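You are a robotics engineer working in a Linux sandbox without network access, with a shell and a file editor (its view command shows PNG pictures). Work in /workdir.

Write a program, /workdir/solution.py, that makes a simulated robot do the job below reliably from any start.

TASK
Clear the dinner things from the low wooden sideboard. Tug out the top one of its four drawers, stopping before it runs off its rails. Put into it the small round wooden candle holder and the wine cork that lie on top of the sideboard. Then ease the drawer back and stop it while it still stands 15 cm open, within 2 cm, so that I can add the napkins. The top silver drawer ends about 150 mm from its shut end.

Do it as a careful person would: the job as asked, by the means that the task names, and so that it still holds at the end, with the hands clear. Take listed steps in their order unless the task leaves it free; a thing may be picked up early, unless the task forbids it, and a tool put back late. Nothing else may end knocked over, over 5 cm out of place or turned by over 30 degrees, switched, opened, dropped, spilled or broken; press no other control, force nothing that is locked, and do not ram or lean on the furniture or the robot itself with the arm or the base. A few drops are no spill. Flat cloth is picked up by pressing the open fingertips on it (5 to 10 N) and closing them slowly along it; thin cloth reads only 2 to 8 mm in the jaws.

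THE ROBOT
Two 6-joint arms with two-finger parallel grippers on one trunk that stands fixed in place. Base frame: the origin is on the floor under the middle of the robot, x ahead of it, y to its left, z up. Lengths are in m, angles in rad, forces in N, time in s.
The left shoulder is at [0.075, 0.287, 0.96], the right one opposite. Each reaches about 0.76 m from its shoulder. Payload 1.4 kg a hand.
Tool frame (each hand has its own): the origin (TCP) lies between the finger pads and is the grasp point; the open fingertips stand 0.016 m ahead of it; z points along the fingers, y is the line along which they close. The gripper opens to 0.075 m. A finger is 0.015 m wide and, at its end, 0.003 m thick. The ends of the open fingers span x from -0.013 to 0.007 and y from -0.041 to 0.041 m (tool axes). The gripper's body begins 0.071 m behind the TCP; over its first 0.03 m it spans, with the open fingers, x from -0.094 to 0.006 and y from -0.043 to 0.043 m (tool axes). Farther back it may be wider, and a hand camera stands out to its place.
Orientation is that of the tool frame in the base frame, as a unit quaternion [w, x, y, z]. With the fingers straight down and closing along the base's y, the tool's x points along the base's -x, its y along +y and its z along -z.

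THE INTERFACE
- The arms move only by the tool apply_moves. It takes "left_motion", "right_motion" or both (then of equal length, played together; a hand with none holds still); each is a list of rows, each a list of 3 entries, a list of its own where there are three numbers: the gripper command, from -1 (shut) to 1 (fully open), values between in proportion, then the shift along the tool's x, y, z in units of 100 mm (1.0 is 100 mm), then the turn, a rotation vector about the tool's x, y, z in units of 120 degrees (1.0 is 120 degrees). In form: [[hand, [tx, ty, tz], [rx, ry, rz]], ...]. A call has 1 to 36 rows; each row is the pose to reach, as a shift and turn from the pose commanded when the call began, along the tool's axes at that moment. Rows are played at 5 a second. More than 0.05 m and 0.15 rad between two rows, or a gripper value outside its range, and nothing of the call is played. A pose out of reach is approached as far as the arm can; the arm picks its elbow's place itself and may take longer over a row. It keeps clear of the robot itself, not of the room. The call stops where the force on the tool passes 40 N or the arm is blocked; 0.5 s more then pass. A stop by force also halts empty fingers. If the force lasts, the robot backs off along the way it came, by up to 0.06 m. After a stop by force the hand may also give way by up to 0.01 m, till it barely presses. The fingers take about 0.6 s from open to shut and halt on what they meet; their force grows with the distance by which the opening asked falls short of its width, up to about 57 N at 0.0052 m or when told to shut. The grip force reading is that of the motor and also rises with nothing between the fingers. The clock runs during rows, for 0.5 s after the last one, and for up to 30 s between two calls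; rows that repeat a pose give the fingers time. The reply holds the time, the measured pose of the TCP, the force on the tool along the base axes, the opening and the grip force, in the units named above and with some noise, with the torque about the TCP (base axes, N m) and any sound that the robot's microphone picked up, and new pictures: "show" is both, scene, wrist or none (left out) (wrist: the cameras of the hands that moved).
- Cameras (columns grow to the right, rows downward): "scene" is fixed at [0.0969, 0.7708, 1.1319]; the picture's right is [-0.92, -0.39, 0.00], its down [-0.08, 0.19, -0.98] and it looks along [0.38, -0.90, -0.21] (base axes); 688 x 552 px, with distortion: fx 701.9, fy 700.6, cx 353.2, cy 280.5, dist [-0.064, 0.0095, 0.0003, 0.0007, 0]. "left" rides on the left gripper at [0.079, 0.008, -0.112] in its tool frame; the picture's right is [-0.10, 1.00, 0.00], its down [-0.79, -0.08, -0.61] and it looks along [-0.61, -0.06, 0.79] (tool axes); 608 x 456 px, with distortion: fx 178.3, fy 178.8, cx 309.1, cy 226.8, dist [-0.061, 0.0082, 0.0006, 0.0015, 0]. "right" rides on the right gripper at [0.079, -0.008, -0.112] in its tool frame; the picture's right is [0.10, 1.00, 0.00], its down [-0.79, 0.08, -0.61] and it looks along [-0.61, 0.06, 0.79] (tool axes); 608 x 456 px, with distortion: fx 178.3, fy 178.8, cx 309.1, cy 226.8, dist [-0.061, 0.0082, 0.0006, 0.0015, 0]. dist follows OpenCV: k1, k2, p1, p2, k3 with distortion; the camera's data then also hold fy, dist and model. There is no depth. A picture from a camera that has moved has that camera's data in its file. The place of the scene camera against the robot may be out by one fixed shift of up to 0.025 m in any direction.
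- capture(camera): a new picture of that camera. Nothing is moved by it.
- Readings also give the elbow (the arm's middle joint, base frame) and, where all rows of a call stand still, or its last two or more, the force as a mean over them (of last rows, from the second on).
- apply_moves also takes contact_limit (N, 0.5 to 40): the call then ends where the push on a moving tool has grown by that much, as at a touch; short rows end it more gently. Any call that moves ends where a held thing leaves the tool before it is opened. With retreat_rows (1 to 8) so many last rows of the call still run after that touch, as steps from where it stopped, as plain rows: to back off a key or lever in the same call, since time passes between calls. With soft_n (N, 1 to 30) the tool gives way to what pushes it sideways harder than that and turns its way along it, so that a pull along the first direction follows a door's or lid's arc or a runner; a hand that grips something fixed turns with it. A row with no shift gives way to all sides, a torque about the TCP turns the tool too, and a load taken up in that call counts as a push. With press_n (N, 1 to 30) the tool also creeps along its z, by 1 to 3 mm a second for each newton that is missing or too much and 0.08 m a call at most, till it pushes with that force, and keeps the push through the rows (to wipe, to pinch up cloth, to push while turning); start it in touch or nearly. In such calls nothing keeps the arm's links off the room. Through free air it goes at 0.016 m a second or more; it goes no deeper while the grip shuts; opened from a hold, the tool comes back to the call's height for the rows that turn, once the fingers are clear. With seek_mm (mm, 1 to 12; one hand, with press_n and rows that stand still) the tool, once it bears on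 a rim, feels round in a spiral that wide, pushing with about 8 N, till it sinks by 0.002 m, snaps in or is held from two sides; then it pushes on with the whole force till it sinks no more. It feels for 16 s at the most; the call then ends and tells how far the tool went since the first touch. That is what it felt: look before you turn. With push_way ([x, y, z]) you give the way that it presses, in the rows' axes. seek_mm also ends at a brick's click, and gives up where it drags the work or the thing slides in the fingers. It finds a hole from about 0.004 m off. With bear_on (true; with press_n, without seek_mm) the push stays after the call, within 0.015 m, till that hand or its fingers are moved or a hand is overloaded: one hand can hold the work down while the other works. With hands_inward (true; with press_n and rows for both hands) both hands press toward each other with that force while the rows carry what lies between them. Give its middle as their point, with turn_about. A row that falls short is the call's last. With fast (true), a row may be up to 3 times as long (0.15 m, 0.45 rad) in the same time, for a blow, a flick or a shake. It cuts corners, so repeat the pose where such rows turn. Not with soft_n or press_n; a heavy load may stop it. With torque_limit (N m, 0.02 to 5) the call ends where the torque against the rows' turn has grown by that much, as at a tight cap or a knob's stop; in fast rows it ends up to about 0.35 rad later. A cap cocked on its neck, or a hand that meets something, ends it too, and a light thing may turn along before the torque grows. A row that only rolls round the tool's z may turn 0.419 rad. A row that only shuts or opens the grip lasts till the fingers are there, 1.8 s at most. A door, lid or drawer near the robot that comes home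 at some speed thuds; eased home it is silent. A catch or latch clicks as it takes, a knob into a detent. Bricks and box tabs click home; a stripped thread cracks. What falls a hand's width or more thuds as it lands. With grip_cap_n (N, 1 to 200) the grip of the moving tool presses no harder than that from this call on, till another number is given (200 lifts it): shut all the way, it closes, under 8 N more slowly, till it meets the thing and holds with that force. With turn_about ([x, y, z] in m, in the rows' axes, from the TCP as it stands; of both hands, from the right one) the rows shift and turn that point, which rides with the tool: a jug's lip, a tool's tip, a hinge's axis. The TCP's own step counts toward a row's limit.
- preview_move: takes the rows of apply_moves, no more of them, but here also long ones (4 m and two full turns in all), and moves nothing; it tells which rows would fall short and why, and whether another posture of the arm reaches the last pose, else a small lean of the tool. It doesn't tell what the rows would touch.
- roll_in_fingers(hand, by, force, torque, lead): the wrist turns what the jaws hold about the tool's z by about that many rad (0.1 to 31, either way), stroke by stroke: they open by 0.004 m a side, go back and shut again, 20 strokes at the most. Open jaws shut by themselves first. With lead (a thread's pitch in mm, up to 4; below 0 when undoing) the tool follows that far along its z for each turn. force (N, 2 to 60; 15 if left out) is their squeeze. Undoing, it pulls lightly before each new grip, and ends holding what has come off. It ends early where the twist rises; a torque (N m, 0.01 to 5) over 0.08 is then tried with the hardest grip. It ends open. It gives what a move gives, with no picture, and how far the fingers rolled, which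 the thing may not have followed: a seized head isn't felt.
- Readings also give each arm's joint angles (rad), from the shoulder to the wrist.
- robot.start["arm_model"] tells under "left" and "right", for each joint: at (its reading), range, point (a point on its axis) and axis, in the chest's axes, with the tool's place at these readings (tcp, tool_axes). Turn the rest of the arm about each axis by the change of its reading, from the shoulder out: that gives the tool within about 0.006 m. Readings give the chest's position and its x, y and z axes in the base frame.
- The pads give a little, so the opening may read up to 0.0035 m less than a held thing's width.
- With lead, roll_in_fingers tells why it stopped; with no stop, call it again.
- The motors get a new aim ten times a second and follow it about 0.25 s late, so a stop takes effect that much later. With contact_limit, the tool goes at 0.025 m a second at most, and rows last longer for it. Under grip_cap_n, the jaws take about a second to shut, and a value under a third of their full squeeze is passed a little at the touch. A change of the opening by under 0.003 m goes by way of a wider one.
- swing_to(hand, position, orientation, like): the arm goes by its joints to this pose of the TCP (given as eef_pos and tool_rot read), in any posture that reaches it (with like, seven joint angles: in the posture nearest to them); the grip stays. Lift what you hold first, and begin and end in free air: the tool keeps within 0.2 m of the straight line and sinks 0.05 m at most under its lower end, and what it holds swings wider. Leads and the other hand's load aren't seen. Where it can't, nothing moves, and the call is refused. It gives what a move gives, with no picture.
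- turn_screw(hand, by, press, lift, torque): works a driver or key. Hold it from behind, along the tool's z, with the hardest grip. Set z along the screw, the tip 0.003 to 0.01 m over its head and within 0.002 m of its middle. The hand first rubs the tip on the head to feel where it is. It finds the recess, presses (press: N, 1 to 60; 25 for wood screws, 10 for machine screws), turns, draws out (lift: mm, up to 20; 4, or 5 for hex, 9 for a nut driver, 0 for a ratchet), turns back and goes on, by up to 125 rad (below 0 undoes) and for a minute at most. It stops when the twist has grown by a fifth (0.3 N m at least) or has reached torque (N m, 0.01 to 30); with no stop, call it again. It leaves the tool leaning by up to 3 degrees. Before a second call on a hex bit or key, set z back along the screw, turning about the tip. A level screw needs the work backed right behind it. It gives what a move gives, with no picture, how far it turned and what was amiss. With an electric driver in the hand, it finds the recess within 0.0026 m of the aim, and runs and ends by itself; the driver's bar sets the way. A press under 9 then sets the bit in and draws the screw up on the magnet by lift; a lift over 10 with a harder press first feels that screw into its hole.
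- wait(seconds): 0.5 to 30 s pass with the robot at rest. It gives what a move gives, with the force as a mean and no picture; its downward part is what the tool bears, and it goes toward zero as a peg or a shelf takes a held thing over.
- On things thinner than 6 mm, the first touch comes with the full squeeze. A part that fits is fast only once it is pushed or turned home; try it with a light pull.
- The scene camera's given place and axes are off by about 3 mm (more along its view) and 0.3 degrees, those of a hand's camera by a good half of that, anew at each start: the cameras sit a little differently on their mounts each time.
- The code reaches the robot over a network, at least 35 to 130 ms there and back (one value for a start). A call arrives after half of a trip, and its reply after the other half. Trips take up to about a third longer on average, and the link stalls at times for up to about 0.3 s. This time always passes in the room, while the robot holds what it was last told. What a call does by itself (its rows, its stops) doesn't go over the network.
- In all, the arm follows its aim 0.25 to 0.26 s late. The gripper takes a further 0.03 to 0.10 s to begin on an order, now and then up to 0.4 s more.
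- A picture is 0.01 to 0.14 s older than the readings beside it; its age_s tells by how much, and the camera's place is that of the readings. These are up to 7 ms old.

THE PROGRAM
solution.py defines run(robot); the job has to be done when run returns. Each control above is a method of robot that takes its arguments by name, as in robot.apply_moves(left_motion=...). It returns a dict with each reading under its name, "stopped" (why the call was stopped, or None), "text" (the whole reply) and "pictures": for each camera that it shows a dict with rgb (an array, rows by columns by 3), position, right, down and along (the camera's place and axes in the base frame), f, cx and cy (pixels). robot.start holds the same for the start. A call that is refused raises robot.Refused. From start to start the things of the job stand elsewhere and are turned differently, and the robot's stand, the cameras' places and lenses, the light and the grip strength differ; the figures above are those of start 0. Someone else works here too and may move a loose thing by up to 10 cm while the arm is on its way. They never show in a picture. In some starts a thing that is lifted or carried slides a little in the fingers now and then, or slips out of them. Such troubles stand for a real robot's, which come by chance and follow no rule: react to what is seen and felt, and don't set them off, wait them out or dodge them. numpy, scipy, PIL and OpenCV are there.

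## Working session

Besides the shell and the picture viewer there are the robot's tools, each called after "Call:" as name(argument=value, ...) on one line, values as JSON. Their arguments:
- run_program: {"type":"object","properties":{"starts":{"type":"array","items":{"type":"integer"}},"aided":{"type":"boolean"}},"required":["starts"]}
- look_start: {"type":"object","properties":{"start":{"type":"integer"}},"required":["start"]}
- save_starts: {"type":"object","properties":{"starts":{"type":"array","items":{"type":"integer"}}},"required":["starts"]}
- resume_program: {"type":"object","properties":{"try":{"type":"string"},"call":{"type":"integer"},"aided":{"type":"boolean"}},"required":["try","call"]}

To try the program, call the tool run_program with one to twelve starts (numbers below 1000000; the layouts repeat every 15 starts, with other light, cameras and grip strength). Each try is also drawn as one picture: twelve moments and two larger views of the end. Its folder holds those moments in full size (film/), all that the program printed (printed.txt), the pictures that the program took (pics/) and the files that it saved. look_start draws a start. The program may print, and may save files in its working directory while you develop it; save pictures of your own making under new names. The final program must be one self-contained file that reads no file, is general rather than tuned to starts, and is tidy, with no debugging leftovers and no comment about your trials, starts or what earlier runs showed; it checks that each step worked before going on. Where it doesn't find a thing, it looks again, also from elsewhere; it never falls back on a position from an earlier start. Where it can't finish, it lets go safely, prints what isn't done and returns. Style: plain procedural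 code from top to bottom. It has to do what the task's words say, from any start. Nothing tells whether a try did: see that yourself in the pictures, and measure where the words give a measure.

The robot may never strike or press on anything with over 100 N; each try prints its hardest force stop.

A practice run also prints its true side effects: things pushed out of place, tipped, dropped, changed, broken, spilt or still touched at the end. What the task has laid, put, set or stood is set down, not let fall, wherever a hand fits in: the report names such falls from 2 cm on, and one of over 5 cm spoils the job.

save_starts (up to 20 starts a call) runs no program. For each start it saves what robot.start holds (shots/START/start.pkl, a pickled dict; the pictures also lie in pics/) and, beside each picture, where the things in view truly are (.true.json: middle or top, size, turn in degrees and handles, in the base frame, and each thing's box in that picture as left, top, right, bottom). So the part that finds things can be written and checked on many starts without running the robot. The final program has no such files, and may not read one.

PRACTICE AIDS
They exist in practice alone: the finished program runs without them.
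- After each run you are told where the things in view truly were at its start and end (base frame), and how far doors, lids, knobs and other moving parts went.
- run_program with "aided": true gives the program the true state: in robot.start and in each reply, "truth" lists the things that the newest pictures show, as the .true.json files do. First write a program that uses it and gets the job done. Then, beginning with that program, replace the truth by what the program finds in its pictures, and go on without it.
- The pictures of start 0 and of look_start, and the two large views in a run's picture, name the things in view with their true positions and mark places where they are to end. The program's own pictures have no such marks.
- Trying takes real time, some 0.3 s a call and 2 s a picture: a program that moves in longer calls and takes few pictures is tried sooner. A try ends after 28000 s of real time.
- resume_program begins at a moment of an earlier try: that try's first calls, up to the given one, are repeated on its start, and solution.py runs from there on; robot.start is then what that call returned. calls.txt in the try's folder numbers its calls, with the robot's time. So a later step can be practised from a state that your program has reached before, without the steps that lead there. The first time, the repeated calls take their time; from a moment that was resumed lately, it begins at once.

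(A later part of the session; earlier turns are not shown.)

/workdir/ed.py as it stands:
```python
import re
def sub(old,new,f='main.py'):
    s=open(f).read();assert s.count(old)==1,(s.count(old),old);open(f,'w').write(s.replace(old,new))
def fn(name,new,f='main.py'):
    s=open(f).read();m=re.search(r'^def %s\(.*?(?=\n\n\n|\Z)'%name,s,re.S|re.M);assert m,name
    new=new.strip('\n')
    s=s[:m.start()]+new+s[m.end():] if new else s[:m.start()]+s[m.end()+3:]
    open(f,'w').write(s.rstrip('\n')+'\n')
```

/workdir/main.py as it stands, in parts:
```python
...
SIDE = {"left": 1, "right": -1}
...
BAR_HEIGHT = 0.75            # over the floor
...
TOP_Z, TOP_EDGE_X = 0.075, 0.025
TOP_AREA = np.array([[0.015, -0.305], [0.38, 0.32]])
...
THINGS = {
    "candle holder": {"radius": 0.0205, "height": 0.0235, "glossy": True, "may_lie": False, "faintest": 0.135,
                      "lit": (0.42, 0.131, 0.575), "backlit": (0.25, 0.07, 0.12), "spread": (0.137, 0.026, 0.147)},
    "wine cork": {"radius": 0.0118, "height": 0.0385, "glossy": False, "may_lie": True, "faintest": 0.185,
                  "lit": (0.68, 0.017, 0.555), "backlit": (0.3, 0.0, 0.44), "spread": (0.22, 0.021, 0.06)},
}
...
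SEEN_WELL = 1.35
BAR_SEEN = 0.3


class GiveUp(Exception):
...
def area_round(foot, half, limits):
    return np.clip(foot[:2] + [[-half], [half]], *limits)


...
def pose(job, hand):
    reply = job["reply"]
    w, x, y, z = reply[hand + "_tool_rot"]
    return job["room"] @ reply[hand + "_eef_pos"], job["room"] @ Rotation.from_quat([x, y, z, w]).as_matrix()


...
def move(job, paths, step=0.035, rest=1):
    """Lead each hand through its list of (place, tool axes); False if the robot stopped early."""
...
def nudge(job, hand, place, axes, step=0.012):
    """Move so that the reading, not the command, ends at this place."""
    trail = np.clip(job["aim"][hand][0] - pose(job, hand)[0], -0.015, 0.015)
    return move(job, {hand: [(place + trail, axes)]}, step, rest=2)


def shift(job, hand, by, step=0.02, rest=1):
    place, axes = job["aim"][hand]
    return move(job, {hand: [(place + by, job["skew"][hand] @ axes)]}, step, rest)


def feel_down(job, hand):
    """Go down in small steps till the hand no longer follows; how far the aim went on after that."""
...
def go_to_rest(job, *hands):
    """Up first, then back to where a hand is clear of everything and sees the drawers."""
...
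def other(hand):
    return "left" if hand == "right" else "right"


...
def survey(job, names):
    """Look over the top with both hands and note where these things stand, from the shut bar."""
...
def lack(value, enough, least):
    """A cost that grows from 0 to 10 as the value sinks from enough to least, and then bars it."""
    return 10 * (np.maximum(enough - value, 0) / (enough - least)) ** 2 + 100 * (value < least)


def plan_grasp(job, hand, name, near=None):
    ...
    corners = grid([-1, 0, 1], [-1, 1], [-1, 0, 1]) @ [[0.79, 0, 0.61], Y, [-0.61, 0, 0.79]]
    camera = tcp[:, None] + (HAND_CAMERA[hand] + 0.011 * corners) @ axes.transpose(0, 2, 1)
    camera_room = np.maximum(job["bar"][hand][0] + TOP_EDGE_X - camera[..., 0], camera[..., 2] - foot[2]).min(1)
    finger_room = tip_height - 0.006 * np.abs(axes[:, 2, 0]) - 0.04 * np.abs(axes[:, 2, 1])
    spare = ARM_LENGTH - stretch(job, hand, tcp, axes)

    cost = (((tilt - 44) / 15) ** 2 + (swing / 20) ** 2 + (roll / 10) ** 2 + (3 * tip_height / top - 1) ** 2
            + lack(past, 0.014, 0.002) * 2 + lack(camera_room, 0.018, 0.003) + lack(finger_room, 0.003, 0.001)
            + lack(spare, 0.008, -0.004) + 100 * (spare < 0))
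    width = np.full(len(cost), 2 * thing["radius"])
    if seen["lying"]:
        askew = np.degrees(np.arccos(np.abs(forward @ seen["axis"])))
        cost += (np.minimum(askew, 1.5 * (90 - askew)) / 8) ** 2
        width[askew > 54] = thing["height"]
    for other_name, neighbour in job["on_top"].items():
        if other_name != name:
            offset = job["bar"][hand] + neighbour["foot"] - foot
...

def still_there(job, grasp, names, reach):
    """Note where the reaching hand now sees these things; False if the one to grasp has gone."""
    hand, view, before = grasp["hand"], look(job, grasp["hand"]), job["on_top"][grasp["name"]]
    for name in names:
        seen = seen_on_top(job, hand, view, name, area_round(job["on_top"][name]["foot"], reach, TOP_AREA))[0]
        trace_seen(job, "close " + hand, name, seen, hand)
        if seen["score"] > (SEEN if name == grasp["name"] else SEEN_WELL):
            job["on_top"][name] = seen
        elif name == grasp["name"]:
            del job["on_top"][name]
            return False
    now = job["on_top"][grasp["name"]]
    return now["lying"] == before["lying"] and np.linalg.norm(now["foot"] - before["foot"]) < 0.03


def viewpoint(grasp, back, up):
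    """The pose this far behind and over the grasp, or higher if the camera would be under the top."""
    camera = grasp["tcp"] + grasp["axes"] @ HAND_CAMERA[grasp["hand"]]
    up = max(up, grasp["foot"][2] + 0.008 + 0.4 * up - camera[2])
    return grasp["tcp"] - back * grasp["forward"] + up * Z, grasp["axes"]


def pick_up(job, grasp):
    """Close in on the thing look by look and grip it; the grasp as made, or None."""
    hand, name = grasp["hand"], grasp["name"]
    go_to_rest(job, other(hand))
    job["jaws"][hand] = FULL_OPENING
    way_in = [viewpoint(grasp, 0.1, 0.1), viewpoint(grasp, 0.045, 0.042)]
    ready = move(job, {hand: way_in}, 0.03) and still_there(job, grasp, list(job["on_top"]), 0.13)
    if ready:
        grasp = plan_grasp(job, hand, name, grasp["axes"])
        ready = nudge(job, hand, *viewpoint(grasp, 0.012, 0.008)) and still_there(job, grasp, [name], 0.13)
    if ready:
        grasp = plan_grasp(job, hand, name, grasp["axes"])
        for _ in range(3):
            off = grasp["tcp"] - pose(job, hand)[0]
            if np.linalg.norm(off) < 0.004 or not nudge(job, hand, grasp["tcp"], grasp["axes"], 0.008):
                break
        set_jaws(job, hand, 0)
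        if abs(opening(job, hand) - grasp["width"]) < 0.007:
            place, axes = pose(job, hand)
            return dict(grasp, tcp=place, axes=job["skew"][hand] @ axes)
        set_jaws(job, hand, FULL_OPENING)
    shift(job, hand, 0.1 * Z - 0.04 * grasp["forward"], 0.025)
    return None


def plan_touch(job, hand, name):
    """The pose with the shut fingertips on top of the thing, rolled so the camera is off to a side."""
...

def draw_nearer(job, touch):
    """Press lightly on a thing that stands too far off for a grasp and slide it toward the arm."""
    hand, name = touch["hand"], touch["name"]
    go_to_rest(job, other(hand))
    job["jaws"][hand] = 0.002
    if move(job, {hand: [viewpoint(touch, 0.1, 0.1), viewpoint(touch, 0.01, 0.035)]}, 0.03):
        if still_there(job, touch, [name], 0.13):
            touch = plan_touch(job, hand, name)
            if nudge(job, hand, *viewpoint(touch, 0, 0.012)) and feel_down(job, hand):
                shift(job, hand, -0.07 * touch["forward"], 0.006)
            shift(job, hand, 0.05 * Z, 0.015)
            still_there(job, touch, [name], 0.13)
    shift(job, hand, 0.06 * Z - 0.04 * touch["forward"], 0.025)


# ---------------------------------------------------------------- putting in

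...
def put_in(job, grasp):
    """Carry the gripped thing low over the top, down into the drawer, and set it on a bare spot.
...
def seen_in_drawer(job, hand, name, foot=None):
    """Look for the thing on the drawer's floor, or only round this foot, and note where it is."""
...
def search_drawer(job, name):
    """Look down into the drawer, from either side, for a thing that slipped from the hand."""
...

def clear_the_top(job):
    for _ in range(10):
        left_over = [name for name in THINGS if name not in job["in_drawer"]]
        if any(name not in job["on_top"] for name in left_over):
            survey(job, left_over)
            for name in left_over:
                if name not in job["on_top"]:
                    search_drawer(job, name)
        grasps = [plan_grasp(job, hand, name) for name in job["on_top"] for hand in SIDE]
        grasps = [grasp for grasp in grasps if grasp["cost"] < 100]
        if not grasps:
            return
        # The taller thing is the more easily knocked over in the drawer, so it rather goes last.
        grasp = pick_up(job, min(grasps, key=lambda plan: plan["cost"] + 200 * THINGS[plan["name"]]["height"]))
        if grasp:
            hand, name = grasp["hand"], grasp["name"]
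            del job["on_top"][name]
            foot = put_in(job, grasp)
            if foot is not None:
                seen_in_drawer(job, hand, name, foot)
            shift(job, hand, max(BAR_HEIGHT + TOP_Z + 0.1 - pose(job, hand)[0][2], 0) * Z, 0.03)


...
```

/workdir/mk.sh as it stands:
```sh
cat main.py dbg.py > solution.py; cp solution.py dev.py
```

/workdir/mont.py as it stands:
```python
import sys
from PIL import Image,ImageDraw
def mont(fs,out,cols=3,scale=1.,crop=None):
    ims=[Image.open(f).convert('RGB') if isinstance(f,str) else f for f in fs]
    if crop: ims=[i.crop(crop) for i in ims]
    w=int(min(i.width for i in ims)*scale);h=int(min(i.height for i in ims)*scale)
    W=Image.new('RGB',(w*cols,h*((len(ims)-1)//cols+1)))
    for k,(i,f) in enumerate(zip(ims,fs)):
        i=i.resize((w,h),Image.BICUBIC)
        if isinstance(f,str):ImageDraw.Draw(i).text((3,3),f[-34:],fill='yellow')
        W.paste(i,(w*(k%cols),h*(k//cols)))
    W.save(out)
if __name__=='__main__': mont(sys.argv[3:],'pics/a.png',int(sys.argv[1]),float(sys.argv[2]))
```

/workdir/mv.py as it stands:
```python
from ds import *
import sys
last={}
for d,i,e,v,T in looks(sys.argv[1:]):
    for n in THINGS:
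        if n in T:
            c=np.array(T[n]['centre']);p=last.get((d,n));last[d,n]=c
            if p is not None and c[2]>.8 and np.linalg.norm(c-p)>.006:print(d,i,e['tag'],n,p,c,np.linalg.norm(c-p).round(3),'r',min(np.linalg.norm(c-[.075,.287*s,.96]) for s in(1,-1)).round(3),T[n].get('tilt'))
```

View /workdir/runs/010_start42/film.png

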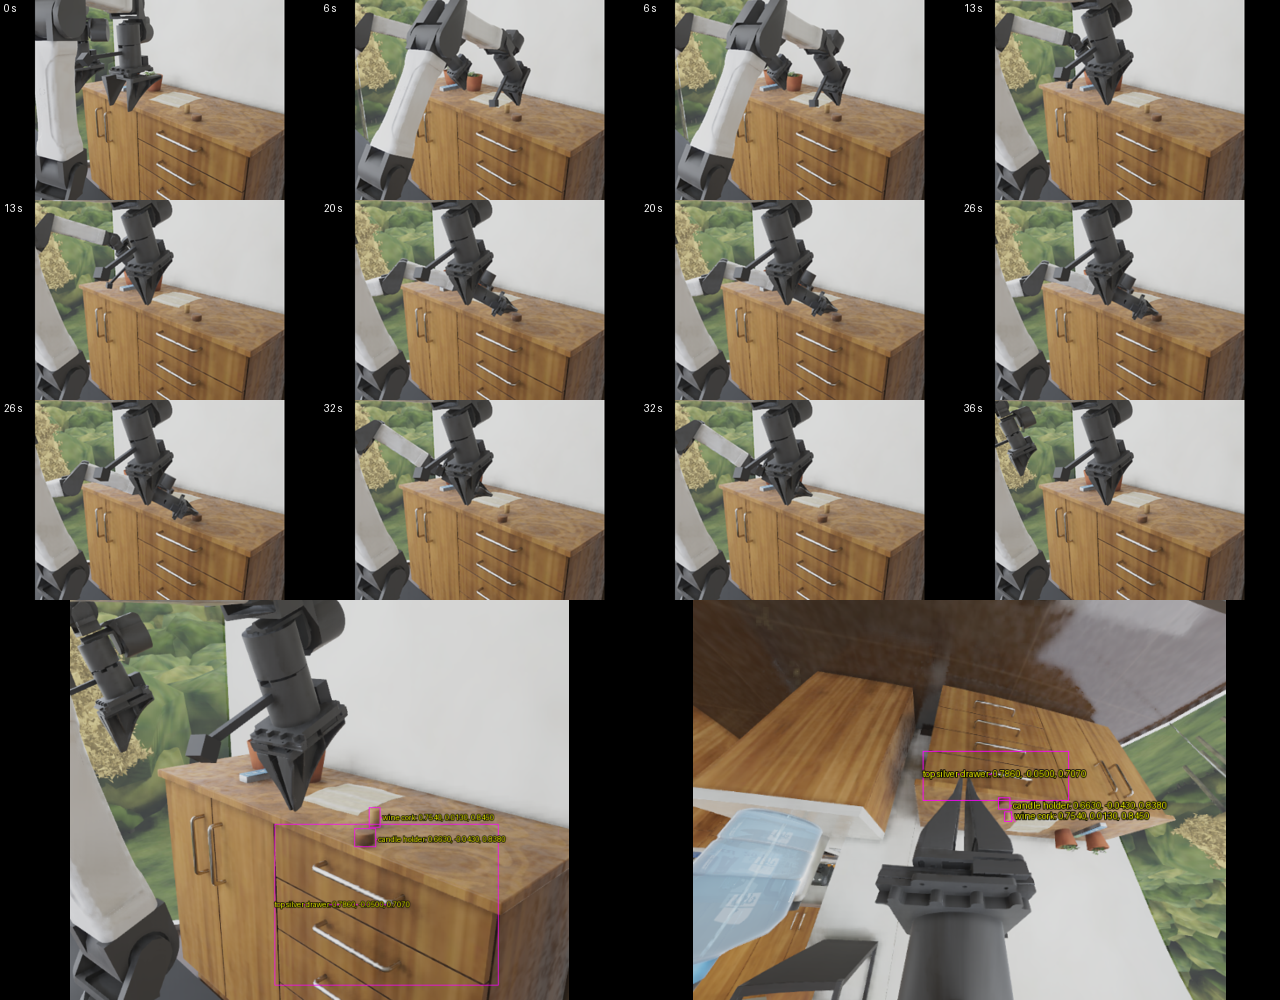

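```bash
cd /workdir && cat runs/010_start42/log.txt | cut -c1-220; grep -h "^bar" runs/010*/log.txt | awk '{print $NF}' | sort | tr '\n' ' '
```

```text
   2.1 l [0.3   0.26  1.041] lag [0 0 1] F [ 3.1 -2.   1.9] w 0.004  
   2.1 r [ 0.3   -0.259  1.041] lag [0 1 1] F [1.1 1.5 2.3] w 0.004  
look 0 find_sideboard left [1.9 0.4 0.1]
bar [ 0.607 -0.055  0.75 ] guess [0.58 0.   0.75] 0.62
look 1 find_sideboard right [-2.8 -1.4  2.7]
bar [ 0.604 -0.049  0.75 ] guess [0.58 0.   0.75] 0.74
   5.6 l [0.595 0.125 0.953] lag [-2  3  3] F [-5.7  2.3 -2. ] w 0.004  
   5.6 r [ 0.592 -0.178  0.953] lag [-2 -4  3] F [-0.8 -1.3 -1.2] w 0.004  
look 2 find_sideboard left [1.8 0.6 0.9]
bar [ 0.603 -0.05   0.758] guess [ 0.607 -0.055  0.75 ] 0.62
look 3 find_sideboard right [-3.4 -1.3  1.2]
bar [ 0.607 -0.052  0.755] guess [ 0.604 -0.049  0.75 ] 0.66
   7.0 l [0.593 0.126 0.946] lag [ 0  1 -4] F [ 4.7 -1.6  0.2] w 0.004  
   7.0 r [ 0.596 -0.176  0.954] lag [-1  0  4] F [-0.1  0.9  0.1] w 0.004  
look 4 survey left [1.8 0.6 0.9]
look 5 survey right [-3.5 -1.4  1.3]
seen survey left 1.92 candle holder 1.836 [ 0.708 -0.069  0.831]  true [ 0.718 -0.074  0.838] 0
seen survey left 1.92 candle holder 1.833 [ 0.708 -0.069  0.831]  true [ 0.718 -0.074  0.838] 0
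seen survey left 1.90 candle holder 1.749 [ 0.689 -0.058  0.835]  true [ 0.718 -0.074  0.838] 0
seen survey right 1.84 candle holder 1.906 [ 0.717 -0.079  0.825]  true [ 0.718 -0.074  0.838] 0
seen survey right 1.84 candle holder 1.81 [ 0.71  -0.082  0.826]  true [ 0.718 -0.074  0.838] 0
seen survey right 1.84 candle holder 1.8 [ 0.715 -0.08   0.829]  true [ 0.718 -0.074  0.838] 0
seen survey left 1.93 wine cork 2.07 [0.754 0.01  0.829]  true [0.754 0.013 0.845] 0
seen survey left 1.93 wine cork 2.027 [0.754 0.01  0.829]  true [0.754 0.013 0.845] 0
seen survey left 1.93 wine cork 1.925 [0.741 0.016 0.832]  true [0.754 0.013 0.845] 0
seen survey right 2.06 wine cork 1.931 [0.748 0.004 0.83 ]  true [0.754 0.013 0.845] 0
seen survey right 2.07 wine cork 1.93 [0.747 0.003 0.831]  true [0.754 0.013 0.845] 0
seen survey right 2.07 wine cork 1.408 [0.755 0.018 0.826]  true [0.754 0.013 0.845] 0
touch left candle holder cost 0.6 swing -20 tilt 62 roll 90 past 0.3 spare 0.008
touch left candle holder cost 0.6 swing -20 tilt 62 roll 90 past 0.3 spare 0.008
touch right candle holder cost 0.0 swing -20 tilt 56 roll -90 past 0.3 spare 0.009
touch left candle holder cost 0.6 swing -20 tilt 62 roll 90 past 0.3 spare 0.008
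   13.1 r [ 0.303 -0.259  1.041] lag [3 1 1] F [3.3 0.  2. ] w 0.004  
   17.8 l [ 0.703 -0.062  0.903] lag [1 2 8] F [-9.8  5.3  1.3] w 0.002  
look 6 still_there left [2.  0.5 1.3]
seen close left candle holder 2.113 [ 0.716 -0.07   0.834]  true [ 0.718 -0.074  0.838] 0
touch left candle holder cost 0.4 swing -15 tilt 60 roll 90 past 0.3 spare 0.007
   19.6 l [ 0.712 -0.064  0.879] lag [ 2  1 10] F [-8.5  4.7  0.8] w 0.002  
   20.9 l [ 0.712 -0.064  0.877] lag [ 2  1 12] F [-3.3  3.2  2.5] w 0.002  
   22.1 l [ 0.712 -0.065  0.872] lag [ 2  1 12] F [-3.1  1.9  1.4] w 0.002  
   23.3 l [ 0.712 -0.065  0.868] lag [ 2  1 13] F [-7.2  5.2  1.8] w 0.002  
   24.5 l [ 0.713 -0.066  0.867] lag [ 3  0 18] F [-2.8  2.7  2.7] w 0.002  
   25.7 l [ 0.714 -0.066  0.867] lag [ 4 -1 23] F [-5.6  4.1  4. ] w 0.002  
   28.9 l [ 0.659 -0.036  0.866] lag [10 -5 21] F [ 7.2 -3.3 -1. ] w 0.002  
   30.6 l [ 0.648 -0.03   0.884] lag [  0   1 -10] F [ 1.9 -0.4 -2.4] w 0.002  
look 7 still_there left [2.  0.1 1.1]
seen close left candle holder 2.128 [ 0.662 -0.041  0.833]  true [ 0.663 -0.043  0.838] 0
   32.2 l [ 0.617 -0.012  0.951] lag [ 3  0 -4] F [ 5.4 -2.7 -1.3] w 0.002  
   36.5 l [0.3   0.26  1.037] lag [ 0  0 -3] F [ 1.2 -0.6 -1.7] w 0.002  
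0.57 0.61 0.62 0.62 0.63 0.63 0.65 0.66 0.66 0.66 0.67 0.71 0.72 0.72 0.74 0.79 
```

```bash
cd /workdir && cat > e10.py <<'EOF'
from ed import *
fn('draw_nearer','''
def draw_nearer(job, touch):
    """Press lightly on a thing that stands too far off for a grasp and slide it toward the arm."""
    hand, name = touch["hand"], touch["name"]
    go_to_rest(job, other(hand))
    job["jaws"][hand] = 0.002
    way_in = [viewpoint(touch, 0.1, 0.1), viewpoint(touch, 0.01, 0.035)]
    if move(job, {hand: way_in}, 0.03) and still_there(job, touch, [name]):
        touch = plan_touch(job, hand, name)
        from_edge = job["on_top"][name]["foot"][0] - TOP_EDGE_X
        if nudge(job, hand, *viewpoint(touch, 0, 0.012)) and feel_down(job, hand):
            shift(job, hand, -np.clip(from_edge - 0.04, 0, 0.07) * touch["forward"], 0.006)
        shift(job, hand, 0.05 * Z, 0.015)
        still_there(job, touch, [name])
    shift(job, hand, 0.06 * Z - 0.04 * touch["forward"], 0.025)
''')
sub('def still_there(job, grasp, names, reach):','def still_there(job, grasp, names):')
sub('area_round(job["on_top"][name]["foot"], reach, TOP_AREA)','area_round(job["on_top"][name]["foot"], 0.13, TOP_AREA)')
sub('still_there(job, grasp, list(job["on_top"]), 0.13)','still_there(job, grasp, list(job["on_top"]))')
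sub('still_there(job, grasp, [name], 0.13)','still_there(job, grasp, [name])')
fn('clear_the_top','''
def within_reach(job, plan):
    """The plans of this kind, for each thing on the top and each hand, that can be carried out."""
    plans = [plan(job, hand, name) for name in job["on_top"] for hand in SIDE]
    return [each for each in plans if each["cost"] < BARRED]


def clear_the_top(job):
    """Put the things into the drawer one by one, finding again what was moved, missed or dropped."""
    # The taller thing is the more easily knocked over in the drawer, so it rather goes last.
    dislike = {(hand, name): 200 * thing["height"] for hand in SIDE for name, thing in THINGS.items()}
    for _ in range(12):
        left_over = [name for name in THINGS if name not in job["in_drawer"]]
        if any(name not in job["on_top"] for name in left_over):
            survey(job, left_over)
            for name in left_over:
                if name not in job["on_top"]:
                    search_drawer(job, name)
        grasps = within_reach(job, plan_grasp)
        if not grasps:
            touches = within_reach(job, plan_touch)
            if not touches:
                return
            draw_nearer(job, min(touches, key=lambda plan: plan["cost"]))
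            continue
        grasp = min(grasps, key=lambda plan: plan["cost"] + dislike[plan["hand"], plan["name"]])
        hand, name = grasp["hand"], grasp["name"]
        dislike[hand, name] += 3
        grasp = pick_up(job, grasp)
        if grasp:
            del job["on_top"][name]
            foot = put_in(job, grasp)
            if foot is not None:
                seen_in_drawer(job, hand, name, foot)
            shift(job, hand, max(BAR_HEIGHT + TOP_Z + 0.1 - pose(job, hand)[0][2], 0) * Z, 0.03)
''')
sub('BAR_SEEN = 0.3\n','BAR_SEEN = 0.3\nBARRED = 100                 # the cost of a plan that can\'t be carried out\n')
sub('** 2 + 100 * (value < least)','** 2 + BARRED * (value < least)')
sub('+ 100 * (spare < 0))','+ BARRED * (spare < 0))')
EOF
python e10.py && sh mk.sh && python -c "import dev" && grep -h "^bar" runs/00[789]*/log.txt | awk '{print $NF}' | sort -n | awk '{a[NR]=$1} END {print a[1],a[2],a[3],a[4],a[5],a[10],a[20],a[int(NR/2)],NR}'
```

```text
0.45 0.48 0.48 0.51 0.55 0.57 0.6 0.69 192
```

Call:
run_program(starts=[45,46,47,48,49,50,51,52,53,54,58,59], aided=true)

```text
start 45: the program ran to its end; ended at 122 s after 74 calls; force stops 0; side effects: none; picture: runs/011_start45/film.png
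truly, at the start (base frame, m): top silver drawer middle [0.786, -0.05, 0.707], slid to 0.0 (shut 0.0, open 0.31); candle holder middle [0.735, -0.165, 0.838], turned -88.0 degrees; wine cork middle [0.66, -0.002, 0.845], turned -127.0 degrees
truly, at the end (base frame, m): top silver drawer middle [0.639, -0.05, 0.707], slid to 0.1469 (shut 0.0, open 0.31); candle holder middle [0.627, -0.008, 0.706], turned -29.0 degrees; top silver drawer compartment top [0.696, -0.05, 0.692], turned 0.0 degrees; wine cork middle [0.627, -0.051, 0.705], turned -35.0 degrees
truly, parts that move: top silver drawer slides from 0 (shut) to 310 (open) mm: 0 at the start, 0 to 255.5 on the way, 146.9 at the end; third silver drawer slides from 0 (shut) to 310 (open) mm: 0 at the start, 0 to 0 on the way, 0 at the end; second silver drawer slides from 0 (shut) to 310 (open) mm: 0 at the start, 0 to 0 on the way, 0 at the end
The top drawer stands 146 mm open.
The candle holder is in the drawer.
The wine cork is in the drawer.

start 46: the program ran to its end; ended at 126 s after 78 calls; force stops 0; side effects: none; picture: runs/011_start46/film.png
truly, at the start (base frame, m): top silver drawer middle [0.636, 0.05, 0.707], slid to 0.0 (shut 0.0, open 0.31); candle holder middle [0.688, -0.157, 0.838], turned -118.0 degrees; wine cork middle [0.631, 0.059, 0.845], turned 28.0 degrees
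truly, at the end (base frame, m): top silver drawer middle [0.487, 0.05, 0.707], slid to 0.1489 (shut 0.0, open 0.31); candle holder middle [0.457, 0.086, 0.706], turned -62.0 degrees; top silver drawer compartment top [0.544, 0.05, 0.692], turned 0.0 degrees; wine cork middle [0.46, -0.075, 0.712], turned -17.0 degrees; fork middle [0.484, 0.244, 0.693], turned 0.0 degrees; fork middle [0.484, 0.287, 0.693], turned -2.0 degrees; fork middle [0.484, 0.204, 0.693], turned -1.0 degrees; fork middle [0.484, 0.161, 0.693], turned -1.0 degrees; spoon middle [0.484, -0.157, 0.695], turned -1.0 degrees; fork middle [0.484, 0.118, 0.693], turned 0.0 degrees; spoon middle [0.484, -0.103, 0.695], turned -2.0 degrees; spoon middle [0.484, 0.068, 0.695], turned -1.0 degrees
truly, parts that move: top silver drawer slides from 0 (shut) to 310 (open) mm: 0 at the start, 0 to 216.4 on the way, 148.9 at the end; third silver drawer slides from 0 (shut) to 310 (open) mm: 0 at the start, 0 to 0 on the way, 0 at the end; second silver drawer slides from 0 (shut) to 310 (open) mm: 0 at the start, 0 to 0 on the way, 0 at the end
The top drawer stands 147 mm open.
The candle holder is in the drawer.
The wine cork is in the drawer.

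start 47: the program ran to its end; ended at 129 s after 79 calls; force stops 0; side effects: none; picture: runs/011_start47/film.png
truly, at the start (base frame, m): top silver drawer middle [0.786, 0.0, 0.707], slid to 0.0 (shut 0.0, open 0.31); candle holder middle [0.668, -0.071, 0.838], turned 23.0 degrees; wine cork middle [0.753, 0.069, 0.845], turned 88.0 degrees
truly, at the end (base frame, m): top silver drawer middle [0.639, 0.0, 0.707], slid to 0.1466 (shut 0.0, open 0.31); candle holder middle [0.629, 0.035, 0.706], turned 70.0 degrees; top silver drawer compartment top [0.696, 0.0, 0.692], turned 0.0 degrees; wine cork middle [0.625, -0.127, 0.712], turned 20.0 degrees
truly, parts that move: top silver drawer slides from 0 (shut) to 310 (open) mm: 0 at the start, 0 to 256 on the way, 146.6 at the end; third silver drawer slides from 0 (shut) to 310 (open) mm: 0 at the start, 0 to 0 on the way, 0 at the end; second silver drawer slides from 0 (shut) to 310 (open) mm: 0 at the start, 0 to 0 on the way, 0 at the end
The top drawer stands 142 mm open.
The candle holder is in the drawer.
The wine cork is in the drawer.

start 48: the program ran to its end; ended at 121 s after 77 calls; force stops 0; side effects: none; picture: runs/011_start48/film.png
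truly, at the start (base frame, m): top silver drawer middle [0.736, -0.05, 0.707], slid to 0.0 (shut 0.0, open 0.31); candle holder middle [0.723, -0.162, 0.838], turned 93.0 degrees; wine cork middle [0.72, -0.047, 0.845], turned -117.0 degrees
truly, at the end (base frame, m): top silver drawer middle [0.589, -0.05, 0.707], slid to 0.1463 (shut 0.0, open 0.31); candle holder middle [0.59, -0.004, 0.705], turned 148.0 degrees; top silver drawer compartment top [0.647, -0.05, 0.692], turned 0.0 degrees; wine cork middle [0.58, -0.062, 0.712], turned -69.0 degrees
truly, parts that move: top silver drawer slides from 0 (shut) to 310 (open) mm: 0 at the start, 0 to 257.8 on the way, 146.3 at the end; third silver drawer slides from 0 (shut) to 310 (open) mm: 0 at the start, 0 to 0 on the way, 0 at the end; second silver drawer slides from 0 (shut) to 310 (open) mm: 0 at the start, 0 to 0 on the way, 0 at the end
The top drawer stands 144 mm open.
The candle holder is in the drawer.
The wine cork is in the drawer.

start 49: the program ran to its end; ended at 130 s after 79 calls; force stops 0; side effects: none; picture: runs/011_start49/film.png
truly, at the start (base frame, m): top silver drawer middle [0.786, -0.05, 0.707], slid to 0.0 (shut 0.0, open 0.31); candle holder middle [0.705, -0.108, 0.838], turned -167.0 degrees; wine cork middle [0.694, 0.119, 0.845], turned -173.0 degrees
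truly, at the end (base frame, m): top silver drawer middle [0.64, -0.05, 0.707], slid to 0.1459 (shut 0.0, open 0.31); candle holder middle [0.633, -0.014, 0.706], turned -114.0 degrees; top silver drawer compartment top [0.697, -0.05, 0.692], turned 0.0 degrees; wine cork middle [0.642, -0.175, 0.712], turned 134.0 degrees
truly, parts that move: top silver drawer slides from 0 (shut) to 310 (open) mm: 0 at the start, 0 to 256.6 on the way, 145.9 at the end; third silver drawer slides from 0 (shut) to 310 (open) mm: 0 at the start, 0 to 0 on the way, 0 at the end; second silver drawer slides from 0 (shut) to 310 (open) mm: 0 at the start, 0 to 0 on the way, 0 at the end
The top drawer stands 141 mm open.
The candle holder is in the drawer.
The wine cork is in the drawer.

start 50: the program ran to its end; ended at 125 s after 78 calls; force stops 0; side effects: none; picture: runs/011_start50/film.png
truly, at the start (base frame, m): top silver drawer middle [0.786, -0.05, 0.707], slid to 0.0 (shut 0.0, open 0.31); candle holder middle [0.711, -0.156, 0.838], turned -105.0 degrees; wine cork middle [0.718, -0.046, 0.845], turned -64.0 degrees
truly, at the end (base frame, m): top silver drawer middle [0.638, -0.05, 0.707], slid to 0.1472 (shut 0.0, open 0.31); candle holder middle [0.637, -0.003, 0.705], turned -52.0 degrees; top silver drawer compartment top [0.696, -0.05, 0.692], turned 0.0 degrees; wine cork middle [0.632, -0.071, 0.713], turned -15.0 degrees
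truly, parts that move: top silver drawer slides from 0 (shut) to 310 (open) mm: 0 at the start, 0 to 259.1 on the way, 147.2 at the end; third silver drawer slides from 0 (shut) to 310 (open) mm: 0 at the start, 0 to 0 on the way, 0 at the end; second silver drawer slides from 0 (shut) to 310 (open) mm: 0 at the start, 0 to 0 on the way, 0 at the end
The top drawer stands 147 mm open.
The candle holder is in the drawer.
The wine cork is in the drawer.

start 51: the program ran to its end; ended at 119 s after 78 calls; force stops 0; side effects: none; picture: runs/011_start51/film.png
truly, at the start (base frame, m): top silver drawer middle [0.786, 0.0, 0.707], slid to 0.0 (shut 0.0, open 0.31); candle holder middle [0.721, 0.013, 0.838], turned 35.0 degrees; wine cork middle [0.71, 0.14, 0.845], turned -160.0 degrees
truly, at the end (base frame, m): top silver drawer middle [0.641, 0.0, 0.707], slid to 0.1449 (shut 0.0, open 0.31); candle holder middle [0.648, -0.018, 0.705], turned -9.0 degrees; top silver drawer compartment top [0.698, 0.0, 0.692], turned 0.0 degrees; wine cork middle [0.647, 0.047, 0.712], turned 144.0 degrees
truly, parts that move: top silver drawer slides from 0 (shut) to 310 (open) mm: 0 at the start, 0 to 255.4 on the way, 144.9 at the end; third silver drawer slides from 0 (shut) to 310 (open) mm: 0 at the start, 0 to 0 on the way, 0 at the end; second silver drawer slides from 0 (shut) to 310 (open) mm: 0 at the start, 0 to 0 on the way, 0 at the end
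The top drawer stands 143 mm open.
The candle holder is in the drawer.
The wine cork is in the drawer.

start 52: the program ran to its end; ended at 126 s after 76 calls; force stops 0; side effects: none; picture: runs/011_start52/film.png
truly, at the start (base frame, m): top silver drawer middle [0.786, 0.0, 0.707], slid to 0.0 (shut 0.0, open 0.31); candle holder middle [0.673, 0.019, 0.838], turned 73.0 degrees; wine cork middle [0.748, -0.041, 0.845], turned -26.0 degrees
truly, at the end (base frame, m): top silver drawer middle [0.639, 0.0, 0.707], slid to 0.1466 (shut 0.0, open 0.31); candle holder middle [0.646, -0.018, 0.705], turned 30.0 degrees; top silver drawer compartment top [0.696, 0.0, 0.692], turned 0.0 degrees; wine cork middle [0.632, 0.095, 0.712], turned 40.0 degrees
truly, parts that move: top silver drawer slides from 0 (shut) to 310 (open) mm: 0 at the start, 0 to 256.8 on the way, 146.6 at the end; third silver drawer slides from 0 (shut) to 310 (open) mm: 0 at the start, 0 to 0 on the way, 0 at the end; second silver drawer slides from 0 (shut) to 310 (open) mm: 0 at the start, 0 to 0 on the way, 0 at the end
The top drawer stands 145 mm open.
The candle holder is in the drawer.
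The wine cork is in the drawer.

start 53: the program ran to its end; ended at 131 s after 79 calls; force stops 0; side effects: none; picture: runs/011_start53/film.png
truly, at the start (base frame, m): top silver drawer middle [0.786, 0.05, 0.707], slid to 0.0 (shut 0.0, open 0.31); candle holder middle [0.745, -0.118, 0.838], turned 164.0 degrees; wine cork middle [0.734, 0.215, 0.845], turned -84.0 degrees
truly, at the end (base frame, m): top silver drawer middle [0.636, 0.05, 0.707], slid to 0.1497 (shut 0.0, open 0.31); candle holder middle [0.632, 0.089, 0.706], turned -137.0 degrees; top silver drawer compartment top [0.693, 0.05, 0.692], turned 0.0 degrees; wine cork middle [0.64, -0.077, 0.712], turned -146.0 degrees
truly, parts that move: top silver drawer slides from 0 (shut) to 310 (open) mm: 0 at the start, 0 to 258.7 on the way, 149.7 at the end; third silver drawer slides from 0 (shut) to 310 (open) mm: 0 at the start, 0 to 0 on the way, 0 at the end; second silver drawer slides from 0 (shut) to 310 (open) mm: 0 at the start, 0 to 0 on the way, 0 at the end
The top drawer stands 148 mm open.
The candle holder is in the drawer.
The wine cork is in the drawer.

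start 54: the program ran to its end; ended at 126 s after 78 calls; force stops 0; side effects: none; picture: runs/011_start54/film.png
truly, at the start (base frame, m): top silver drawer middle [0.786, 0.0, 0.707], slid to 0.0 (shut 0.0, open 0.31); candle holder middle [0.704, -0.045, 0.838], turned -175.0 degrees; wine cork middle [0.735, 0.122, 0.845], turned 0.0 degrees
truly, at the end (base frame, m): top silver drawer middle [0.639, 0.0, 0.707], slid to 0.1469 (shut 0.0, open 0.31); candle holder middle [0.634, 0.031, 0.707], turned -128.0 degrees; top silver drawer compartment top [0.696, 0.0, 0.692], turned 0.0 degrees; wine cork middle [0.639, -0.125, 0.712], turned -52.0 degrees
truly, parts that move: top silver drawer slides from 0 (shut) to 310 (open) mm: 0 at the start, 0 to 259.3 on the way, 146.9 at the end; third silver drawer slides from 0 (shut) to 310 (open) mm: 0 at the start, 0 to 0 on the way, 0 at the end; second silver drawer slides from 0 (shut) to 310 (open) mm: 0 at the start, 0 to 0 on the way, 0 at the end
The top drawer stands 144 mm open.
The candle holder is in the drawer.
The wine cork is in the drawer.

start 58: the program ran to its end; ended at 144 s after 84 calls; force stops 0; side effects: none; picture: runs/011_start58/film.png
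truly, at the start (base frame, m): top silver drawer middle [0.786, 0.0, 0.707], slid to 0.0 (shut 0.0, open 0.31); candle holder middle [0.673, -0.191, 0.838], turned -87.0 degrees; wine cork middle [0.689, 0.089, 0.845], turned -158.0 degrees
truly, at the end (base frame, m): top silver drawer middle [0.638, 0.0, 0.707], slid to 0.148 (shut 0.0, open 0.31); candle holder middle [0.637, 0.043, 0.705], turned -21.0 degrees; top silver drawer compartment top [0.695, 0.0, 0.692], turned 0.0 degrees; wine cork middle [0.629, -0.023, 0.712], turned -120.0 degrees
truly, parts that move: top silver drawer slides from 0 (shut) to 310 (open) mm: 0 at the start, 0 to 258.2 on the way, 148 at the end; third silver drawer slides from 0 (shut) to 310 (open) mm: 0 at the start, 0 to 0 on the way, 0 at the end; second silver drawer slides from 0 (shut) to 310 (open) mm: 0 at the start, 0 to 0 on the way, 0 at the end
The top drawer stands 146 mm open.
The candle holder is in the drawer.
The wine cork is in the drawer.

start 59: the program ran to its end; ended at 122 s after 75 calls; force stops 0; side effects: none; picture: runs/011_start59/film.png
truly, at the start (base frame, m): top silver drawer middle [0.786, 0.0, 0.707], slid to 0.0 (shut 0.0, open 0.31); candle holder middle [0.696, -0.204, 0.838], turned 61.0 degrees; wine cork middle [0.715, 0.131, 0.845], turned 75.0 degrees
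truly, at the end (base frame, m): top silver drawer middle [0.638, 0.0, 0.707], slid to 0.1479 (shut 0.0, open 0.31); candle holder middle [0.641, 0.052, 0.706], turned 120.0 degrees; top silver drawer compartment top [0.695, 0.0, 0.692], turned 0.0 degrees; wine cork middle [0.627, -0.062, 0.712], turned 20.0 degrees
truly, parts that move: top silver drawer slides from 0 (shut) to 310 (open) mm: 0 at the start, 0 to 258.7 on the way, 147.9 at the end; third silver drawer slides from 0 (shut) to 310 (open) mm: 0 at the start, 0 to 0 on the way, 0 at the end; second silver drawer slides from 0 (shut) to 310 (open) mm: 0 at the start, 0 to 0 on the way, 0 at the end
The top drawer stands 146 mm open.
The candle holder is in the drawer.
The wine cork is in the drawer.
```

```bash
cd /workdir && grep -h '!!' runs/011*/log.txt | cut -c1-250; python mv.py 'runs/011*'; grep -A45 "plan left wine cork" runs/011_start45/log.txt | tail -60 | cut -c1-200; grep -h "seen drawer" runs/011*/log.txt | cut -c1-200
```

```text
011_start58 7 still_there candle holder [ 0.673 -0.191  0.838] [ 0.733 -0.216  0.838] 0.065 r 0.673 0
011_start58 8 still_there candle holder [ 0.733 -0.216  0.838] [ 0.756 -0.226  0.838] 0.025 r 0.695 0
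spot [ 0.517 -0.019  0.694] clutter 0.015 0.505
   54.1 r [ 0.519 -0.015  0.738] lag [ 4 -3  6] F [-1.5 -0.3  0.7] w 0.04  
   55.6 r [ 0.515 -0.014  0.723] lag [ 1 -4  4] F [-2.4 -2.   1.5] w 0.04  
   56.8 r [ 0.515 -0.014  0.718] lag [ 1 -3  3] F [-3.4 -2.3  2. ] w 0.04  
   58.0 r [ 0.515 -0.013  0.714] lag [ 1 -2  4] F [-2.8 -1.2  3. ] w 0.04  
   59.3 r [ 0.519 -0.012  0.713] lag [ 5 -1  8] F [-0.4 -0.3  2.4] w 0.04  
   60.6 r [ 0.521 -0.01   0.713] lag [ 7  1 13] F [-2.  -0.6  2.8] w 0.04  
   61.6 r [ 0.521 -0.01   0.713] lag [7 1 6] F [ 1.  -0.6  0.7] w 0.04  
   63.5 r [ 0.519 -0.011  0.712] lag [5 0 4] F [1.3 0.2 0.1] w 0.058  
release [ 0.518 -0.016  0.692] floor 0.694
   65.1 r [ 0.515 -0.012  0.752] lag [ 1 -2 -6] F [ 8.1  3.2 -4.5] w 0.058  
look 10 seen_in_drawer right [-0.1  0.  -3.4]
seen drawer right candle holder 1.345 [ 0.518 -0.014  0.697]  true [ 0.519 -0.009  0.706] 5
   67.5 r [ 0.513 -0.013  0.92 ] lag [ -1  -2 -11] F [ 0.  -0.2 -1.6] w 0.058  
plan left wine cork cost 0.2 swing 0 tilt 50 roll 0 tip 0.013 past 0.014 cam 0.085 spare 0.012
plan right wine cork cost 0.1 swing 0 tilt 48 roll 0 tip 0.013 past 0.014 cam 0.086 spare 0.011
   70.4 r [ 0.618 -0.033  0.892] lag [-2 -2  2] F [-1.8 -1.5  0.3] w 0.075  
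look 11 still_there right [ 1.  -1.2 -2.6]
seen close right wine cork 1.636 [ 0.664 -0.006  0.822]  true [ 0.66  -0.002  0.845] 0
plan right wine cork cost 0.6 swing 0 tilt 50 roll 0 tip 0.009 past 0.014 cam 0.081 spare 0.006
   73.0 r [ 0.658 -0.009  0.854] lag [ 1 -1  6] F [-7.8 -3.3  0.7] w 0.075  
look 12 still_there right [ 1.1 -1.2 -2.5]
seen close right wine cork 2.238 [ 0.666 -0.005  0.823]  true [ 0.66  -0.002  0.845] 0
plan right wine cork cost 0.4 swing 0 tilt 52 roll 0 tip 0.013 past 0.014 cam 0.081 spare 0.011
   75.1 r [ 0.666 -0.005  0.848] lag [ 0 -1  8] F [-5.4 -2.9  1.6] w 0.075  
   77.2 r [ 0.666 -0.005  0.846] lag [ 1 -1  6] F [-7.9 -3.  -0.7] w 0.022  
   80.7 r [ 0.527 -0.067  0.762] lag [1 0 5] F [-1.5 -0.3  1.4] w 0.022  
look 13 put_in right [ 0.   0.1 -1.8]
spot [ 0.517 -0.081  0.694] clutter 0.041 0.957
   82.5 r [ 0.518 -0.077  0.742] lag [2 2 6] F [ 2.2 -0.2  1.1] w 0.022  
   84.0 r [ 0.517 -0.08   0.727] lag [2 2 4] F [0.4 1.  1.4] w 0.022  
   85.3 r [ 0.516 -0.08   0.721] lag [1 1 3] F [-2.1  0.3  1.3] w 0.022  
   86.5 r [ 0.516 -0.08   0.716] lag [0 1 3] F [-2.7  0.   2.3] w 0.022  
   87.8 r [ 0.518 -0.08   0.716] lag [2 2 8] F [-3.7 -0.6  3.6] w 0.022  
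   89.0 r [ 0.521 -0.078  0.716] lag [ 5  3 13] F [-3.8 -0.2  5.7] w 0.022  
   90.1 r [ 0.521 -0.078  0.716] lag [5 3 6] F [0.3 0.8 0.5] w 0.022  
   92.0 r [ 0.518 -0.079  0.715] lag [3 2 5] F [-2.1  0.5  2.2] w 0.04  
release [ 0.518 -0.081  0.692] floor 0.694
   93.6 r [ 0.515 -0.08   0.755] lag [-1  1 -6] F [ 4.9  1.4 -3.4] w 0.04  
look 14 seen_in_drawer right [-0.   0.1 -1.5]
seen drawer right wine cork 1.318 [ 0.521 -0.055  0.695] lying [0.075 0.997 0.   ] true [ 0.519 -0.051  0.705] 84
   96.4 r [ 0.514 -0.081  0.92 ] lag [ -1   0 -10] F [-0.2  0.2 -1.1] w 0.04  
   99.4 r [ 0.327 -0.051  0.811] lag [0 1 4] F [-1.  -0.8  0.6] w 0.04  
look 15 grip_bar right [ 1.6 -2.3 -1.8]
bar [ 0.357 -0.057  0.752] guess [ 0.354 -0.053  0.752] 0.75
   101.5 r [ 0.346 -0.058  0.773] lag [-1  0  2] F [-2.9 -2.1  2.5] w 0.04  
   103.1 r [ 0.357 -0.059  0.752] lag [-2 -2  2] F [-2.2 -2.7  1.4] w 0.04  
   105.0 r [ 0.357 -0.059  0.752] lag [-2 -2  2] F [-2.3 -2.5  2. ] w 0.012  
   108.5 r [ 0.454 -0.059  0.748] lag [-12   0  -3] F [-4.8 -0.2  3.6] w 0.012  
   110.3 r [ 0.467 -0.058  0.748] lag [-12   0  -3] F [-6.2 -3.7  3.2] w 0.012  
   111.7 r [ 0.466 -0.058  0.748] lag [-1  1  0] F [-1.2 -2.   0.5] w 0.012  
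   113.6 r [ 0.467 -0.058  0.748] lag [-1  1  0] F [-0.6 -0.8 -1.2] w 0.04  
   114.8 r [ 0.449 -0.057  0.766] lag [ 2  1 -4] F [ 3.5  3.  -2.9] w 0.04  
   116.3 r [ 0.387 -0.058  0.833] lag [ 1  0 -3] F [ 2.6  2.  -1.4] w 0.04  
open by reading 0.149
   120.2 r [ 0.301 -0.261  1.036] lag [ 2  0 -4] F [-0.2  0.4 -1.9] w 0.04  
   121.8 l [0.303 0.258 1.04 ] lag [ 2 -1  0] F [ 0.4 -0.6  0.8] w 0.004  
   121.8 r [ 0.301 -0.261  1.036] lag [ 2  0 -4] F [ 0.8  1.  -2.6] w 0.004  
look 16 measure_drawer left [ 1.5 -1.9 -0.7]
bar [ 0.46  -0.048  0.75 ] guess [ 0.457 -0.052  0.75 ] 0.75
seen drawer right candle holder 1.345 [ 0.518 -0.014  0.697]  true [ 0.519 -0.009  0.706] 5
seen drawer right wine cork 1.318 [ 0.521 -0.055  0.695] lying [0.075 0.997 0.   ] true [ 0.519 -0.051  0.705] 84
seen drawer right candle holder 1.165 [0.39  0.08  0.692]  true [0.39  0.086 0.706] 6
seen drawer left wine cork 2.929 [ 0.392 -0.081  0.696]  true [ 0.393 -0.075  0.712] 0
seen drawer right candle holder 1.67 [0.519 0.032 0.691]  true [0.52  0.035 0.706] 6
seen drawer left wine cork 2.95 [ 0.521 -0.125  0.688]  true [ 0.515 -0.127  0.712] 0
seen drawer right candle holder 1.588 [ 0.477 -0.002  0.701]  true [ 0.479 -0.004  0.705] 0
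seen drawer right wine cork 2.448 [ 0.466 -0.061  0.701]  true [ 0.469 -0.062  0.712] 0
seen drawer right candle holder 1.427 [ 0.526 -0.016  0.691]  true [ 0.522 -0.014  0.706] 6
seen drawer left wine cork 2.843 [ 0.535 -0.175  0.692]  true [ 0.532 -0.175  0.712] 0
seen drawer right candle holder 1.935 [ 0.523 -0.005  0.694]  true [ 0.525 -0.003  0.705] 0
seen drawer right wine cork 2.486 [ 0.522 -0.068  0.69 ]  true [ 0.52  -0.071  0.713] 13
seen drawer left candle holder 3.308 [ 0.538 -0.022  0.703]  true [ 0.538 -0.018  0.705] 0
seen drawer left wine cork 2.908 [0.537 0.041 0.699]  true [0.537 0.047 0.712] 0
seen drawer left candle holder 3.189 [ 0.538 -0.014  0.695]  true [ 0.536 -0.018  0.705] 0
seen drawer right wine cork 1.763 [0.518 0.097 0.701]  true [0.521 0.095 0.712] 0
seen drawer right candle holder 1.215 [0.522 0.093 0.714]  true [0.524 0.089 0.706] 5
seen drawer left wine cork 3.035 [ 0.525 -0.086  0.697]  true [ 0.532 -0.077  0.712] 0
seen drawer right candle holder 1.455 [0.522 0.033 0.7  ]  true [0.522 0.031 0.707] 7
seen drawer left wine cork 3.097 [ 0.522 -0.132  0.695]  true [ 0.527 -0.125  0.712] 0
seen drawer right candle holder 1.756 [0.526 0.056 0.704]  true [0.528 0.043 0.705] 2
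seen drawer right wine cork 1.362 [ 0.52  -0.01   0.702]  true [ 0.519 -0.023  0.712] 0
seen drawer right candle holder 1.613 [0.531 0.061 0.699]  true [0.53  0.052 0.706] 6
seen drawer left wine cork 2.908 [ 0.521 -0.067  0.693]  true [ 0.517 -0.062  0.712] 0
```

```bash
cd /workdir && cat lk.py mv.py; grep -h "seen close" runs/011*/log.txt | awk '{print $4,$6}' | sort -k1,1 -k2n | awk '{printf "%s:%s ",substr($1,1,1),$2}'
```

```text
import sys,pickle,numpy as np
from PIL import Image,ImageDraw
from mont import mont
# usage: lk.py cols scale run:idx,idx ...
ims=[]
for a in sys.argv[3:]:
    r,ix=a.split(':');L=pickle.load(open(f'runs/{r}/log.pkl','rb'))
    for i in ix.split(','):
        e=L[int(i)];im=Image.fromarray(e['reply']['pictures'][e['hand']]['rgb']).rotate(180)
        ImageDraw.Draw(im).text((3,3),f"{r} {i} {e['tag']} {e['hand']}",fill='yellow');ims.append(im)
mont(ims,'pics/a.png',int(sys.argv[1]),float(sys.argv[2]))
from ds import *
import sys
last={}
for d,i,e,v,T in looks(sys.argv[1:]):
    for n in THINGS:
        if n in T:
            c=np.array(T[n]['centre']);p=last.get((d,n));last[d,n]=c
            if p is not None and c[2]>.8 and np.linalg.norm(c-p)>.006:print(d,i,e['tag'],n,p,c,np.linalg.norm(c-p).round(3),'r',min(np.linalg.norm(c-[.075,.287*s,.96]) for s in(1,-1)).round(3),T[n].get('tilt'))
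c:1.567 c:1.616 c:1.862 c:1.88 c:1.91 c:1.929 c:1.964 c:2.068 c:2.139 c:2.15 c:2.302 c:2.383 c:2.434 c:2.726 c:2.795 c:2.872 c:2.923 c:3.036 c:3.04 c:3.173 c:3.216 c:3.27 c:3.37 c:3.487 c:3.807 c:3.99 w:0.228 w:1.44 w:1.481 w:1.506 w:1.619 w:1.636 w:1.69 w:1.765 w:1.863 w:1.883 w:1.954 w:1.967 w:1.998 w:2.021 w:2.085 w:2.1 w:2.109 w:2.17 w:2.17 w:2.181 w:2.235 w:2.238 w:2.251 w:2.284 w:2.348 w:2.419 w:2.463 w:2.468 w:2.482 w:2.609 w:2.623 w:2.636 w:2.725 w:2.754 w:2.958 w:2.991 w:3.002 w:3.009 w:3.095 w:3.326 
```

```bash
cd /workdir && python lk.py 2 1.0 011_start45:9,10,13,14 011_start50:13,14
```

```text
(no output)
```

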